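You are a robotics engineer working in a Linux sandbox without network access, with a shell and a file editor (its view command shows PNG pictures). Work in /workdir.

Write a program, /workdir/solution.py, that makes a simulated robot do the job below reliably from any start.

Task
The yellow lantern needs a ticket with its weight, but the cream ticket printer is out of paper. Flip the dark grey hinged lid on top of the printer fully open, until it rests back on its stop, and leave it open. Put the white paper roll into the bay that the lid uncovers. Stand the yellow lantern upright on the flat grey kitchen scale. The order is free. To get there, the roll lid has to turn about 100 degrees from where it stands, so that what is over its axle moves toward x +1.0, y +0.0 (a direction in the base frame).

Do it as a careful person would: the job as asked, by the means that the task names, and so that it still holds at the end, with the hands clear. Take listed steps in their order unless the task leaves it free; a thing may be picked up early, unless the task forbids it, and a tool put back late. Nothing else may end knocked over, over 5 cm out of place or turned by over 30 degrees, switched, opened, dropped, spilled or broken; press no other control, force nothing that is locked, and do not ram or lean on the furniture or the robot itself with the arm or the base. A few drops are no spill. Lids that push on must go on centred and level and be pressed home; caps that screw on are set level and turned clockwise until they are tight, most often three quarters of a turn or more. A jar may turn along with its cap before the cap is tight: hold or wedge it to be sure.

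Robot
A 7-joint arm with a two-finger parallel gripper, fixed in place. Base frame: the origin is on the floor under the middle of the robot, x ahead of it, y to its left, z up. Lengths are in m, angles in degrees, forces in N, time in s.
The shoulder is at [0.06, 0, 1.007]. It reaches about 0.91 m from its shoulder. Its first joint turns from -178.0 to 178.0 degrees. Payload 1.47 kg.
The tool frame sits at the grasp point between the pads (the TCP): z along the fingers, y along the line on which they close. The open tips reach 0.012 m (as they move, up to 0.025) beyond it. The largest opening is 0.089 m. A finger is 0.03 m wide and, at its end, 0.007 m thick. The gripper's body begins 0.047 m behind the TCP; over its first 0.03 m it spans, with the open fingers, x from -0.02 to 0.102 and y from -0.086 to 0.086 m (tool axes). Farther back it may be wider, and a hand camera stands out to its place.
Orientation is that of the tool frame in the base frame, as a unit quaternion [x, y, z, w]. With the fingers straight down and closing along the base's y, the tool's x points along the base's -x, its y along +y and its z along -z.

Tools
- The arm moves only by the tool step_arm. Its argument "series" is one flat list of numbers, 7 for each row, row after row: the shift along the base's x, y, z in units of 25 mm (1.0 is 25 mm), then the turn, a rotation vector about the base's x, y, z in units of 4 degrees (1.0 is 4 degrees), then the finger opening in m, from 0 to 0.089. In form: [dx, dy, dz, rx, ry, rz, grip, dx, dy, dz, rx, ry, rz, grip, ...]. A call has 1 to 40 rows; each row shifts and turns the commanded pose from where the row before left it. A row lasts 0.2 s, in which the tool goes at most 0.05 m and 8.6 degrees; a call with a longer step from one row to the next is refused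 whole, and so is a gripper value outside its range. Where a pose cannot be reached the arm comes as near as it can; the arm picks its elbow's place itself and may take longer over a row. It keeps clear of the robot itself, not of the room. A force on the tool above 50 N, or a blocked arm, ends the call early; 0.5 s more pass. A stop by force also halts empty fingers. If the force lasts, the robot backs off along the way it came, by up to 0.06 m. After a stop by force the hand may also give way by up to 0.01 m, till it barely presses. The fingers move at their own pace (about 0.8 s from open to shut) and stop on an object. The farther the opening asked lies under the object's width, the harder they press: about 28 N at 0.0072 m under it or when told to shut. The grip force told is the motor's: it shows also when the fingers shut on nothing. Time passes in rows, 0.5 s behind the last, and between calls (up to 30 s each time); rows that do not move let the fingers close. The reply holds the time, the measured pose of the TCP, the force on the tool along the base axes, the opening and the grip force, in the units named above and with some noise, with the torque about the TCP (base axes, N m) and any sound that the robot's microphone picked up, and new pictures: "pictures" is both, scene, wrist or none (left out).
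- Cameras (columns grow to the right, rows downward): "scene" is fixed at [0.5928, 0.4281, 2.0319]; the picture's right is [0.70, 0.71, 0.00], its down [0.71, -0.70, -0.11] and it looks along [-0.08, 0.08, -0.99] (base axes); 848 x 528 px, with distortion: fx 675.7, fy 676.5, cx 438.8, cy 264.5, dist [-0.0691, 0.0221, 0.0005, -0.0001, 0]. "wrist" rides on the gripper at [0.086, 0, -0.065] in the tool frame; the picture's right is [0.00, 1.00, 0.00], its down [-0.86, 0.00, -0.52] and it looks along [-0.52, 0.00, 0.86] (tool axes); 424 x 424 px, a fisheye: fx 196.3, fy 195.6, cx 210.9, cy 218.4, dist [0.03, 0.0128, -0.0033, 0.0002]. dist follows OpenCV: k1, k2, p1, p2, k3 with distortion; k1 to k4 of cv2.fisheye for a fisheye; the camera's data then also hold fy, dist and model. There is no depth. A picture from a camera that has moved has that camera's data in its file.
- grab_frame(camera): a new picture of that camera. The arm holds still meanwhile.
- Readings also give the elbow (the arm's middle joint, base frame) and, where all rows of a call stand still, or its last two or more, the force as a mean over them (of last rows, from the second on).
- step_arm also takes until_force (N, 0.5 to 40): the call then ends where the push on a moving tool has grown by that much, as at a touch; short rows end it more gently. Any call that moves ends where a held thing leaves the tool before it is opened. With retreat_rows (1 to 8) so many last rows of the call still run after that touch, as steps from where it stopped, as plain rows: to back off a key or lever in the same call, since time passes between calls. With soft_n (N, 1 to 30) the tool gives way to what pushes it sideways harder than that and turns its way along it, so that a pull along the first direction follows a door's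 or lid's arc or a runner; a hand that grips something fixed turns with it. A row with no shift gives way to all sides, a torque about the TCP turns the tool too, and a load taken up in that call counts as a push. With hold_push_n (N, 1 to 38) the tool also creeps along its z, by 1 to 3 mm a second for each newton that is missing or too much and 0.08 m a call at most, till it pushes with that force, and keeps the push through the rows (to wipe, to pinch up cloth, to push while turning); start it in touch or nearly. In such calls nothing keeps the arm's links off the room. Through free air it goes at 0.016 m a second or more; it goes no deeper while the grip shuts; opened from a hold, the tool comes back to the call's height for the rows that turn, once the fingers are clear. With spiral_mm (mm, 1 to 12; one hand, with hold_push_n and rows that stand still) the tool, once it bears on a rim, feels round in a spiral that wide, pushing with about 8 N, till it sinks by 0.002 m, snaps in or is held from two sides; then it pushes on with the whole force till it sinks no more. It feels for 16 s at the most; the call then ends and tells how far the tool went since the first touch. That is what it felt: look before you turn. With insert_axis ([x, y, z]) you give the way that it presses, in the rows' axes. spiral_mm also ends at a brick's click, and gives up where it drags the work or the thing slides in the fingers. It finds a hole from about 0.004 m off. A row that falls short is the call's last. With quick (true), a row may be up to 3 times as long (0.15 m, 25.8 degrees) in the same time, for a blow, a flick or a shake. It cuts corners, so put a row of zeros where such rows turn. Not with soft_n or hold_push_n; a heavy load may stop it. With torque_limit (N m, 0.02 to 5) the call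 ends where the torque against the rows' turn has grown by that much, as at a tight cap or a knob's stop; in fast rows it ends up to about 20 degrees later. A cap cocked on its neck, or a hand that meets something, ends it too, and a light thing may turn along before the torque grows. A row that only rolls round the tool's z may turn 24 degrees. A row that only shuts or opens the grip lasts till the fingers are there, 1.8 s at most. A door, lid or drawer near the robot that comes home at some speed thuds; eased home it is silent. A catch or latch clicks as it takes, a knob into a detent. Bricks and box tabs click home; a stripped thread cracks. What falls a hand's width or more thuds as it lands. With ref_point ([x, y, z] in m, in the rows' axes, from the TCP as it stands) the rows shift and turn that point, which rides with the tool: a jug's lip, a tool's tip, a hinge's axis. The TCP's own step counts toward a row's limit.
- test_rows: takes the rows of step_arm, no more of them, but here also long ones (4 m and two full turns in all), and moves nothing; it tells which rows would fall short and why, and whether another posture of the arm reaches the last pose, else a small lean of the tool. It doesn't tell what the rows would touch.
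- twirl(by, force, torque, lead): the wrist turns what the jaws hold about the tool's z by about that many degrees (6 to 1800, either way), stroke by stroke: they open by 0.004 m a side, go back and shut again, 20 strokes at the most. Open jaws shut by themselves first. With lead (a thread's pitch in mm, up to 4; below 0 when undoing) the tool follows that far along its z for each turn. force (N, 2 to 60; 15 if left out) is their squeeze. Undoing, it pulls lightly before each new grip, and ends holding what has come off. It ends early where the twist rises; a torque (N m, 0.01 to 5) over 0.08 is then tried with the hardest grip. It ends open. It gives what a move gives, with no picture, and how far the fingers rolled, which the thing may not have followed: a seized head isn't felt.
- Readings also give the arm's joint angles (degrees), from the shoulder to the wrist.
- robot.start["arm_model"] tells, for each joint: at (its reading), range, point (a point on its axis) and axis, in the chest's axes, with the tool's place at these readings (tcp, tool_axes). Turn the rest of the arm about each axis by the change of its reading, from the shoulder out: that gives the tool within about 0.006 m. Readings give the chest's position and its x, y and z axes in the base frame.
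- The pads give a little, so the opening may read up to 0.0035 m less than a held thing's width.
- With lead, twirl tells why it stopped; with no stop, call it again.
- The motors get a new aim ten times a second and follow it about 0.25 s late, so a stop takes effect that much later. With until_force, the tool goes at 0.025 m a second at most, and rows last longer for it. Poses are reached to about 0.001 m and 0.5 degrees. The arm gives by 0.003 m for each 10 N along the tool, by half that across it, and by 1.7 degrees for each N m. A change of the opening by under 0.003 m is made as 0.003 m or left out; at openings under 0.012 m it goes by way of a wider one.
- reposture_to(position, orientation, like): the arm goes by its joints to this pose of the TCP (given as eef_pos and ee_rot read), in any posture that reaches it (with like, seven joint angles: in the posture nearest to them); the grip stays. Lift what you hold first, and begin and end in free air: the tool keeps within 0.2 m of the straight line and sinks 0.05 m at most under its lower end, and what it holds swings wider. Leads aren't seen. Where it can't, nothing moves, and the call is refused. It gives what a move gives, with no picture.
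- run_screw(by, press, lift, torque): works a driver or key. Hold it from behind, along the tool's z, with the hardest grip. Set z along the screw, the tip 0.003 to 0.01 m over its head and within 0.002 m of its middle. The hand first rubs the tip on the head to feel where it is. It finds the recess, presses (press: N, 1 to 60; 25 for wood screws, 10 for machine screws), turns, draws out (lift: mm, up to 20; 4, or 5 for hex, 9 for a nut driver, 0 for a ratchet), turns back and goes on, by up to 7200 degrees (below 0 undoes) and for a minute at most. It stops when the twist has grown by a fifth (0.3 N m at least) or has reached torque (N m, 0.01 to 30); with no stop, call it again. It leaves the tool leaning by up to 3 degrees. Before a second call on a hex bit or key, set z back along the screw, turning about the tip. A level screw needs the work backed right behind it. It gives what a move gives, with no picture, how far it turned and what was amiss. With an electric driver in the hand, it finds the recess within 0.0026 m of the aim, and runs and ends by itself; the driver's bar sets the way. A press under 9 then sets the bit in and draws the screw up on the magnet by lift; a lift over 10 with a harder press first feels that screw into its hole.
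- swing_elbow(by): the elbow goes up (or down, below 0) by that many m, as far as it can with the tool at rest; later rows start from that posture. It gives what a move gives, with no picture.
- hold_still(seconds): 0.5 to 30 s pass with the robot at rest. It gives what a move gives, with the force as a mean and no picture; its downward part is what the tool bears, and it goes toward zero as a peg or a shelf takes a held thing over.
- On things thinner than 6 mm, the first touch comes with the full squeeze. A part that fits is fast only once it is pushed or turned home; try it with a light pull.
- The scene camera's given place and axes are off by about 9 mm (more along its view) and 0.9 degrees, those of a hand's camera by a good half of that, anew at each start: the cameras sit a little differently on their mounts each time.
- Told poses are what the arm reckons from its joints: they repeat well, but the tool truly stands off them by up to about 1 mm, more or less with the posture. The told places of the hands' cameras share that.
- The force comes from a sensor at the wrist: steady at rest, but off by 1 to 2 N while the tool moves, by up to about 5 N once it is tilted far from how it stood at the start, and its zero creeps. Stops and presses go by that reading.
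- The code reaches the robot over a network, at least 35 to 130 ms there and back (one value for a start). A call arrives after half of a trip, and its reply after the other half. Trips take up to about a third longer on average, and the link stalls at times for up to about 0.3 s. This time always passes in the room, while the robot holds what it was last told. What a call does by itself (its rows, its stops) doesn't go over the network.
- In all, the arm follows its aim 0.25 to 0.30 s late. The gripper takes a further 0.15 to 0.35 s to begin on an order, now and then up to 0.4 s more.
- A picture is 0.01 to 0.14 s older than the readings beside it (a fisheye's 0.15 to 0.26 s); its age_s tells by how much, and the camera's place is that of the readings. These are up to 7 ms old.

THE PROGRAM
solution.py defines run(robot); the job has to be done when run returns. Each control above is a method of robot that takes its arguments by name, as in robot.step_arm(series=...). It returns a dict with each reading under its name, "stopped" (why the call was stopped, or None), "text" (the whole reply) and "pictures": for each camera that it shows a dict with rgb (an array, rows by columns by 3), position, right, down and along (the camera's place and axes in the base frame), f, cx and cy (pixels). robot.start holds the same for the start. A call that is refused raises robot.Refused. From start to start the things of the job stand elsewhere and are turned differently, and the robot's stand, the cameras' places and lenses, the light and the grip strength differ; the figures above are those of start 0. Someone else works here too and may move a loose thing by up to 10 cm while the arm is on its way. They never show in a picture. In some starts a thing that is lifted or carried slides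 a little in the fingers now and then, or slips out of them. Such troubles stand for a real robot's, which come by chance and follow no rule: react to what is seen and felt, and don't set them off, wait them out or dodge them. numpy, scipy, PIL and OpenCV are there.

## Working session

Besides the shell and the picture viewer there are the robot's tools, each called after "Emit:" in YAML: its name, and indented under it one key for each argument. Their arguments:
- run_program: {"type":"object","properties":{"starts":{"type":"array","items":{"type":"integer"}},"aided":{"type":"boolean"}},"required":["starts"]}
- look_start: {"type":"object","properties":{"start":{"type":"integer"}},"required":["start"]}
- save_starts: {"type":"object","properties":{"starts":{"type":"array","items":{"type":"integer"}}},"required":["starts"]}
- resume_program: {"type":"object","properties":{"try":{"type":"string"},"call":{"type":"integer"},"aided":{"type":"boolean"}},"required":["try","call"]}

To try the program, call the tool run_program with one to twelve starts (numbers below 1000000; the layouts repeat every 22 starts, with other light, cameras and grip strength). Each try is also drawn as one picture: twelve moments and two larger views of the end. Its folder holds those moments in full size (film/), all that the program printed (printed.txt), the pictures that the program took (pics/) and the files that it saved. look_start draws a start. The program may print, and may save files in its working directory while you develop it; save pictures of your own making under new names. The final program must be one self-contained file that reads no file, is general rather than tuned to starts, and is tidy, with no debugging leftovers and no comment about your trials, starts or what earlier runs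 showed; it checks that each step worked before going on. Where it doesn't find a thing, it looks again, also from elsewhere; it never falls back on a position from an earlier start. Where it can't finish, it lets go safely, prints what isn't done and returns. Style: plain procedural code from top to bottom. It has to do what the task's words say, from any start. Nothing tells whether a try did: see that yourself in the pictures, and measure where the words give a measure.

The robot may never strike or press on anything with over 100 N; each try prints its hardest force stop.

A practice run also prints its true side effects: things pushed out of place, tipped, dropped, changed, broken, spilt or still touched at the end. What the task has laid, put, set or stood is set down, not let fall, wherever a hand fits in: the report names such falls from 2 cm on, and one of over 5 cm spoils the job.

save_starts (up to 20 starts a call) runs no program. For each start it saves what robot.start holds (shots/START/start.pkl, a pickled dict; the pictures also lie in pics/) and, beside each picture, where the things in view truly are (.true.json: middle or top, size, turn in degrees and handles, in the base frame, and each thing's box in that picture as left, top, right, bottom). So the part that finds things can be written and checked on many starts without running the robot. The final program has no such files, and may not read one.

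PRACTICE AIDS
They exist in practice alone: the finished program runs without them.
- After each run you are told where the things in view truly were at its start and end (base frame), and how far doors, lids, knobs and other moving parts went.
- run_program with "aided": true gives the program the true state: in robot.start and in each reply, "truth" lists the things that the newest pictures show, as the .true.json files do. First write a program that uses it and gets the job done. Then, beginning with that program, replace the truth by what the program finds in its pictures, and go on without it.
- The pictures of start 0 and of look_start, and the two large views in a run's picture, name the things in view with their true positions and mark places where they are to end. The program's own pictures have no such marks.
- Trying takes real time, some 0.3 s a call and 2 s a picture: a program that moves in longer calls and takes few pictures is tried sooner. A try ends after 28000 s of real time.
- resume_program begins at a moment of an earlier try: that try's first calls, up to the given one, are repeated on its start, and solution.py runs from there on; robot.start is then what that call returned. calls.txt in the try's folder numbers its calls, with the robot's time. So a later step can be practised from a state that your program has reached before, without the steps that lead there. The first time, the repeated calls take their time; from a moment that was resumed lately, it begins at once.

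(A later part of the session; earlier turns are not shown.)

View /workdir/runs/023_start229/film.png

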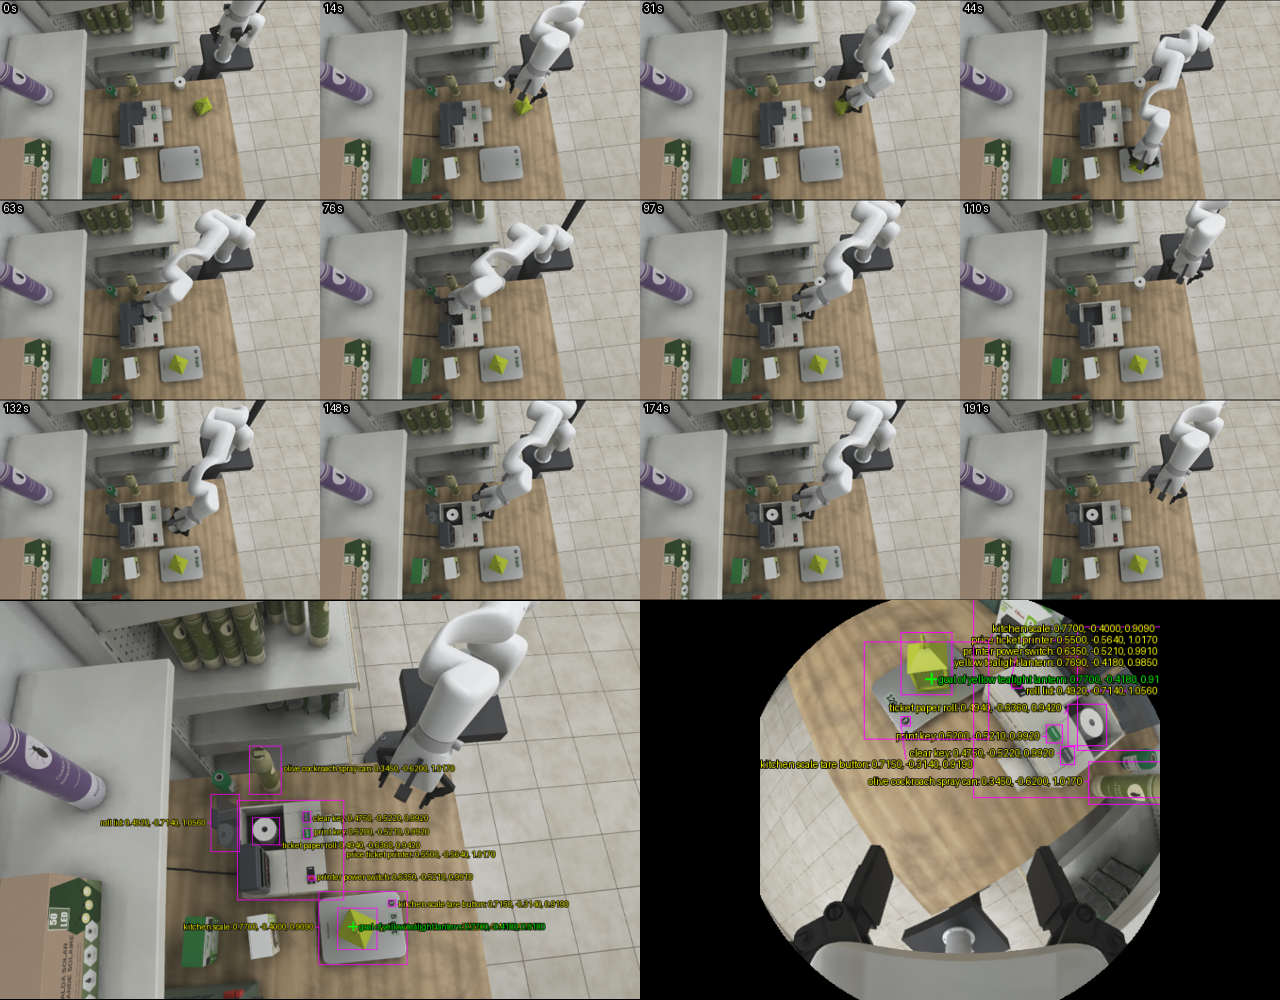

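```bash
cd /workdir && cmp solution.py dev/final_v1.py && cat > solution.py <<'E'
def run(robot):
    print(robot.start["text"][:900])
E
grep -n -E "^(COUNTER_Z|BAY|ROLL_GRASP_Z|WAY_Z|EAVES_Z) " dev/final_v1.py
```

```text
14:COUNTER_Z = 0.9
30:BAY = np.array([-0.0636, 0.002, 0.012])
72:WAY_Z = 0.18
```

Emit:
resume_program:
  try: "023_start229"
  call: 74

```text
start 229: the program ran to its end; ended at 142 s after 0 calls; force stops 0; side effects: none; picture: runs/024_start229/film.png
truly, at the start (base frame, m): roll lid middle [0.491, -0.631, 0.99], turned to -0.0 degrees (shut 0.0, open 100.0); ticket paper roll middle [0.324, -0.358, 0.93], turned 93.0 degrees; yellow tealight lantern middle [0.478, -0.247, 0.967], turned 109.0 degrees; kitchen scale pan top [0.77, -0.418, 0.918], turned 180.0 degrees; olive cockroach spray can middle [0.002, -0.443, 1.215], turned 162.0 degrees
truly, at the end (base frame, m): roll lid middle [0.492, -0.714, 1.056], turned to 100.0 degrees (shut 0.0, open 100.0); ticket paper roll middle [0.494, -0.635, 0.942], turned 56.0 degrees; yellow tealight lantern middle [0.769, -0.418, 0.985], turned 149.0 degrees; price ticket printer middle [0.55, -0.564, 1.017], turned -180.0 degrees; clear key middle [0.475, -0.522, 0.992], slid to -0.0 (shut 0.0, open 0.003); print key middle [0.52, -0.521, 0.992], slid to -0.0 (shut 0.0, open 0.003); olive cockroach spray can middle [0.345, -0.62, 1.017], turned 180.0 degrees; printer power switch middle [0.635, -0.521, 0.991], slid to 0.0 (shut 0.0, open 0.012); green twine spool middle [0.345, -0.75, 0.95], turned 180.0 degrees; price ticket printer cord middle [0.587, -0.829, 0.946]; solar wall light box middle [0.765, -0.65, 0.968], turned -176.0 degrees; solar string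 light box middle [0.765, -0.81, 0.962], turned 175.0 degrees; kitchen scale middle [0.77, -0.4, 0.909], turned 180.0 degrees; kitchen scale tare button middle [0.715, -0.314, 0.919], slid to -0.0 (shut 0.0, open 0.002)
truly, parts that move: roll lid turns from 0 (shut) to 100 (open) degrees: -0 at the start, -0 to 100 on the way, 100 at the end; clear key slides from 0 (shut) to 3 (open) mm: -0 at the start, -0 to -0 on the way, -0 at the end; print key slides from 0 (shut) to 3 (open) mm: -0 at the start, -0 to -0 on the way, -0 at the end; kitchen scale tare button slides from 0 (shut) to 2 (open) mm: -0 at the start, -0 to -0 on the way, -0 at the end; printer power switch slides from 0 (shut) to 12 (open) mm: 0 at the start, 0 to 0 on the way, 0 at the end; top ticket cabinet drawer slides from 0 (shut) to 475 (open) mm: 0 at the start, 0 to 0 on the way, 0 at the end; second ticket cabinet drawer slides from 0 (shut) to 475 (open) mm: 0 at the start, 0 to 0 on the way, 0 at the end; test box door turns from 0 (shut) to 115 (open) degrees: 0 at the start, 0 to 0 on the way, 0 at the end
t: 142.0
eef_pos: [0.4941, -0.6358, 1.0241]
ee_rot: [0.675, -0.674, 0.213, 0.213]
force: [-0.5, -0.5, -0.7]
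wrist_torque: [0.01, -0.08, 0.06]
width: 0.052
grip_force: 0.0
joint angles: [-63.4, 45.5, 25.0, 56.0, -47.0, 59.8, 57.3]
elbow: [0.1894, -0.207, 1.1779]
joints allow a turn about the tool's z of: [120.0, -230.0]
chest position: [0.0001, 0.0002, 1.0069]
chest axes: [[1.0, 0.0, 0.0], [0.0, 1.0, 0.0], [0.0, 0.0, 1.0]]
stopped in row 4: the held thing left the tool; the commanded pose is now the measured one
```

Emit:
resume_program:
  try: "023_start227"
  call: 70

```text
start 227: the program ran to its end; ended at 128 s after 0 calls; force stops 0; side effects: none; picture: runs/025_start227/film.png
truly, at the start (base frame, m): roll lid middle [0.793, -0.169, 0.99], turned to -0.0 degrees (shut 0.0, open 100.0); ticket paper roll middle [0.521, -0.087, 0.93], turned 29.0 degrees; yellow tealight lantern middle [0.473, 0.098, 0.967], turned -105.0 degrees; kitchen scale pan top [0.84, 0.178, 0.918], turned -135.0 degrees
truly, at the end (base frame, m): roll lid middle [0.852, -0.228, 1.056], turned to 100.0 degrees (shut 0.0, open 100.0); ticket paper roll middle [0.522, -0.086, 0.93], turned 27.0 degrees; printer roll bay top [0.801, -0.171, 0.912], turned -135.0 degrees; yellow tealight lantern middle [0.841, 0.179, 0.985], turned -77.0 degrees; kitchen scale pan top [0.84, 0.178, 0.918], turned -135.0 degrees; clear key middle [0.704, -0.103, 0.992], slid to -0.0 (shut 0.0, open 0.003); print key middle [0.736, -0.071, 0.992], slid to -0.0 (shut 0.0, open 0.003); olive cockroach spray can middle [0.682, -0.265, 1.017], turned -135.0 degrees; price ticket printer middle [0.787, -0.08, 1.017], turned -135.0 degrees; printer power switch middle [0.817, 0.01, 0.991], slid to 0.0 (shut 0.0, open 0.012); bulk hose coupler pack middle [0.294, -0.367, 0.915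], turned -125.0 degrees; kitchen scale tare button middle [0.728, 0.213, 0.919], slid to -0.0 (shut 0.0, open 0.002); green twine spool middle [0.774, -0.357, 0.95], turned -135.0 degrees; bulk hose coupler pack middle [0.325, -0.433, 0.915], turned -125.0 degrees; olive cockroach spray can middle [0.315, -0.382, 1.215], turned -153.0 degrees; kitchen scale middle [0.827, 0.191, 0.909], turned -135.0 degrees
truly, parts that move: roll lid turns from 0 (shut) to 100 (open) degrees: -0 at the start, -0 to 100 on the way, 100 at the end; clear key slides from 0 (shut) to 3 (open) mm: -0 at the start, -0 to -0 on the way, -0 at the end; print key slides from 0 (shut) to 3 (open) mm: -0 at the start, -0 to -0 on the way, -0 at the end; kitchen scale tare button slides from 0 (shut) to 2 (open) mm: -0 at the start, -0 to -0 on the way, -0 at the end; printer power switch slides from 0 (shut) to 12 (open) mm: 0 at the start, 0 to 0 on the way, 0 at the end; top ticket cabinet drawer slides from 0 (shut) to 475 (open) mm: 0 at the start, 0 to 0 on the way, 0 at the end; second ticket cabinet drawer slides from 0 (shut) to 475 (open) mm: 0 at the start, 0 to 0 on the way, 0 at the end; test box door turns from 0 (shut) to 115 (open) degrees: 0 at the start, 0 to 0 on the way, 0 at the end
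t: 127.7
eef_pos: [0.5224, -0.0864, 0.9968]
ee_rot: [0.949, -0.09, 0.302, 0.028]
force: [0.1, 0.3, 0.0]
wrist_torque: [-0.02, 0.0, -0.03]
width: 0.052
grip_force: 0.0
joint angles: [-6.8, -20.6, -4.0, 147.8, -4.2, 17.5, 3.5]
elbow: [0.0061, 0.003, 1.3001]
joints allow a turn about the tool's z of: [220.0, -220.0]
chest position: [-0.0002, -0.0001, 1.0069]
chest axes: [[1.0, 0.0, 0.0], [0.0, 1.0, 0.0], [0.0, 0.0, 1.0]]
stopped in row 3: the held thing left the tool; the commanded pose is now the measured one
```

Emit:
resume_program:
  try: "023_start221"
  call: 20

```text
start 221: the program ran to its end; ended at 35 s after 0 calls; force stops 0; side effects: none; picture: runs/026_start221/film.png
truly, at the start (base frame, m): roll lid middle [0.758, -0.134, 0.99], turned to -0.0 degrees (shut 0.0, open 100.0); ticket paper roll middle [0.503, -0.064, 0.93], turned -11.0 degrees; yellow tealight lantern middle [0.511, 0.31, 0.967], turned 121.0 degrees; kitchen scale pan top [0.805, 0.214, 0.918], turned -135.0 degrees; olive cockroach spray can middle [0.279, -0.347, 1.215], turned -153.0 degrees; clear key middle [0.667, -0.066, 0.992], slid to -0.0 (shut 0.0, open 0.003); print key middle [0.699, -0.034, 0.992], slid to -0.0 (shut 0.0, open 0.003); olive cockroach spray can middle [0.647, -0.23, 1.017], turned -135.0 degrees; solar wall light box middle [0.359, -0.341, 1.523], turned -135.0 degrees
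truly, at the end (base frame, m): roll lid middle [0.758, -0.134, 0.99], turned to -0.0 degrees (shut 0.0, open 100.0); ticket paper roll middle [0.503, -0.064, 0.93], turned -11.0 degrees; yellow tealight lantern middle [0.582, 0.301, 0.967], turned 133.0 degrees; kitchen scale pan top [0.805, 0.214, 0.918], turned -135.0 degrees; kitchen scale tare button middle [0.692, 0.248, 0.919], slid to -0.0 (shut 0.0, open 0.002); kitchen scale middle [0.792, 0.226, 0.909], turned -135.0 degrees; printer power switch middle [0.781, 0.047, 0.991], slid to 0.0 (shut 0.0, open 0.012); print key middle [0.699, -0.034, 0.992], slid to -0.0 (shut 0.0, open 0.003); clear key middle [0.667, -0.066, 0.992], slid to -0.0 (shut 0.0, open 0.003); price ticket printer middle [0.75, -0.043, 1.017], turned -135.0 degrees
truly, parts that move: roll lid turns from 0 (shut) to 100 (open) degrees: -0 at the start, -0 to -0 on the way, -0 at the end; clear key slides from 0 (shut) to 3 (open) mm: -0 at the start, -0 to -0 on the way, -0 at the end; print key slides from 0 (shut) to 3 (open) mm: -0 at the start, -0 to -0 on the way, -0 at the end; printer power switch slides from 0 (shut) to 12 (open) mm: 0 at the start, 0 to 0 on the way, 0 at the end; kitchen scale tare button slides from 0 (shut) to 2 (open) mm: -0 at the start, -0 to -0 on the way, -0 at the end; top ticket cabinet drawer slides from 0 (shut) to 475 (open) mm: 0 at the start, 0 to 0 on the way, 0 at the end; second ticket cabinet drawer slides from 0 (shut) to 475 (open) mm: 0 at the start, 0 to 0 on the way, 0 at the end
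t: 35.0
eef_pos: [0.5656, 0.2602, 1.0246]
ee_rot: [0.908, 0.203, 0.359, -0.08]
force: [-0.6, 1.0, 0.0]
wrist_torque: [-0.11, -0.06, -0.14]
width: 0.0619
grip_force: 0.1
joint angles: [15.5, -5.0, 11.6, 133.0, -3.2, 8.8, 5.1]
elbow: [0.0821, 0.0169, 1.3028]
joints allow a turn about the tool's z of: [220.0, -190.0]
chest position: [0.0, 0.0, 1.007]
chest axes: [[1.0, 0.0001, 0.0], [-0.0001, 1.0, 0.0], [0.0, 0.0, 1.0]]
stopped in row 9: the held thing left the tool; the commanded pose is now the measured one
```

Emit:
resume_program:
  try: "023_start231"
  call: 20

```text
start 231: the program ran to its end; ended at 36 s after 0 calls; force stops 0; side effects: none; picture: runs/027_start231/film.png
truly, at the start (base frame, m): roll lid middle [0.793, -0.169, 0.99], turned to -0.0 degrees (shut 0.0, open 100.0); ticket paper roll middle [0.479, -0.041, 0.93], turned 43.0 degrees; yellow tealight lantern middle [0.41, 0.034, 0.967], turned -179.0 degrees; kitchen scale pan top [0.84, 0.178, 0.918], turned -135.0 degrees
truly, at the end (base frame, m): roll lid middle [0.793, -0.169, 0.99], turned to -0.0 degrees (shut 0.0, open 100.0); ticket paper roll middle [0.479, -0.041, 0.93], turned 43.0 degrees; yellow tealight lantern middle [0.543, 0.172, 0.967], turned 162.0 degrees; kitchen scale pan top [0.84, 0.178, 0.918], turned -135.0 degrees; kitchen scale tare button middle [0.728, 0.213, 0.919], slid to -0.0 (shut 0.0, open 0.002); print key middle [0.735, -0.07, 0.992], slid to -0.0 (shut 0.0, open 0.003); kitchen scale middle [0.827, 0.191, 0.909], turned -135.0 degrees; clear key middle [0.703, -0.101, 0.992], slid to -0.0 (shut 0.0, open 0.003); printer power switch middle [0.816, 0.011, 0.991], slid to 0.0 (shut 0.0, open 0.012); price ticket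 printer middle [0.786, -0.079, 1.017], turned -135.0 degrees
truly, parts that move: roll lid turns from 0 (shut) to 100 (open) degrees: -0 at the start, -0 to -0 on the way, -0 at the end; clear key slides from 0 (shut) to 3 (open) mm: -0 at the start, -0 to -0 on the way, -0 at the end; print key slides from 0 (shut) to 3 (open) mm: -0 at the start, -0 to -0 on the way, -0 at the end; kitchen scale tare button slides from 0 (shut) to 2 (open) mm: -0 at the start, -0 to -0 on the way, -0 at the end; printer power switch slides from 0 (shut) to 12 (open) mm: 0 at the start, 0 to 0 on the way, 0 at the end; top ticket cabinet drawer slides from 0 (shut) to 475 (open) mm: 0 at the start, 0 to 0 on the way, 0 at the end; second ticket cabinet drawer slides from 0 (shut) to 475 (open) mm: 0 at the start, 0 to 0 on the way, 0 at the end
t: 35.5
eef_pos: [0.5192, 0.1703, 1.024]
ee_rot: [0.849, 0.382, 0.331, -0.153]
force: [0.0, 0.0, 0.2]
wrist_torque: [-0.03, 0.0, -0.06]
width: 0.062
grip_force: 0.1
joint angles: [30.3, -18.4, -13.9, 140.2, 42.1, 26.7, -65.6]
elbow: [0.0282, -0.033, 1.3009]
joints allow a turn about the tool's z of: [250.0, -190.0]
chest position: [-0.0001, -0.0001, 1.0071]
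chest axes: [[1.0, -0.0001, 0.0], [0.0001, 1.0, 0.0], [0.0, 0.0, 1.0]]
stopped in row 15: the held thing left the tool; the commanded pose is now the measured one
```

```bash
cd /workdir && cp dev/final_v1.py solution.py && md5sum solution.py && cmp solution.py runs/023_start229/solution.py && python3 -m py_compile solution.py && wc -l solution.py && grep -n -E "ROLL_GRASP_Z|EAVES_Z" solution.py | head -4; sed -n 709,730p solution.py; sed -n 60,80p solution.py
```

```text
e1fa54b20855fba363a335d7d5a482f8  solution.py
1246 solution.py
37:LANTERN_WIDTH, EAVES_Z, LANTERN_MIDDLE = 0.074, 0.079, 0.055
39:ROLL_WIDTH, ROLL_HEIGHT, ROLL_GRASP_Z = 0.064, 0.06, 0.056
330:        (0.0346, 0.0, 0.005), (LANTERN_WIDTH / 2.0, 0.076, EAVES_Z), (0.0086, 0.105, 0.11)))
902:    return low_path(job, pose_at(place, bearing(job, place) + 40.0, job["pose"][4]), ROLL_GRASP_Z, ROLL_LOAD, others)
def low_path(job, goal, hang, load, others):
    """A way to the goal's place for a load that hangs so far under the tool: over the counter, as low as is clear."""
    for lift in (0.04, 0.085, 0.125):
        end = at_height(goal, COUNTER_Z + hang + lift)
        start = at_height(job["pose"], max(job["pose"][2], end[2]))
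        direct = sweep(job, start, end)
        needed = min(0.008, clearance(job, start, others, load), clearance(job, end, others, load)) - 0.001
        aside = turn("z", 90.0) @ (end[:3] - start[:3]) * [1.0, 1.0, 0.0]
        for detour in (0.0, 0.05, -0.05, 0.1, -0.1):
            middle = direct[len(direct) // 2] + np.r_[detour * aside / (np.linalg.norm(aside) + 1e-6), 0.0, 0.0]
            path = [start] + sweep(job, start, middle) + sweep(job, middle, end)
            inland = np.all(to_local(job["room"], middle[:3])[:2] > OBSTACLES[0, 0, :2] + 0.05)
            if (inland or not detour) and min(clearance(job, pose, others, load) for pose in path) > needed:
                return path
    return [start] + direct


def rest_of(job, poses):
    """The poses from the one on that is nearest to the tool."""
    return poses[np.argmin([np.linalg.norm(pose[:3] - job["pose"][:3]) for pose in poses]):]


DARKER, GREYER, WHITER = (1.0, 0.0, 0.0), (0.0, 1.0, 0.0), (-0.5, 1.0, 0.0)
FAN = np.array([np.cos(np.arange(48) * np.pi / 24.0), np.sin(np.arange(48) * np.pi / 24.0)])

# Places (x, y, z, tilt) from which the wrist camera looks over the counter, in the printer's frame.
LOOKOUTS = ((-0.40, 0.0, 0.30, 25.0), (-0.50, -0.09, 0.27, 15.0), (-0.42, 0.17, 0.27, 35.0), (-0.29, -0.08, 0.27, 25.0))

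# Poses in the printer's frame from which the wrist camera looks at its deck.
PRINTER_VIEWS = ((-0.21, 0.0, 0.2, 5.0, 45.0), (-0.25, 0.02, 0.23, 10.0, 42.0), (-0.3, 0.0, 0.28, 20.0, 35.0))

# The roll's way (x, y, heading) to the bay: beside the ticket tray, between the keys and the switch, behind the keys.
WAY_TO_BAY = ((-0.285, 0.085, 15.0), (-0.205, 0.079, 12.0), (-0.134, 0.078, 8.0), (-0.13, 0.002, 4.0),
              (-0.0655, 0.002, 0.0))
WAY_Z = 0.18
FREE_PLACE = (-0.44, -0.02, 0.0)        # the open middle of the counter

# Boxes (low corner, high corner) that the hand keeps away from, in the printer's frame.
OBSTACLES = np.array([
    [[-0.62, -0.20, -1.0], [0.30, 1.50, 0.0]],       # counter
    [[-0.22, -0.062, 0.0], [0.0, 0.178, 0.097]],     # printer
    [[-0.275, -0.04, 0.0], [-0.22, 0.04, 0.02]],     # its ticket tray
    [[-0.075, 0.07, 0.0], [-0.02, 0.175, 0.235]],    # its scanner
```

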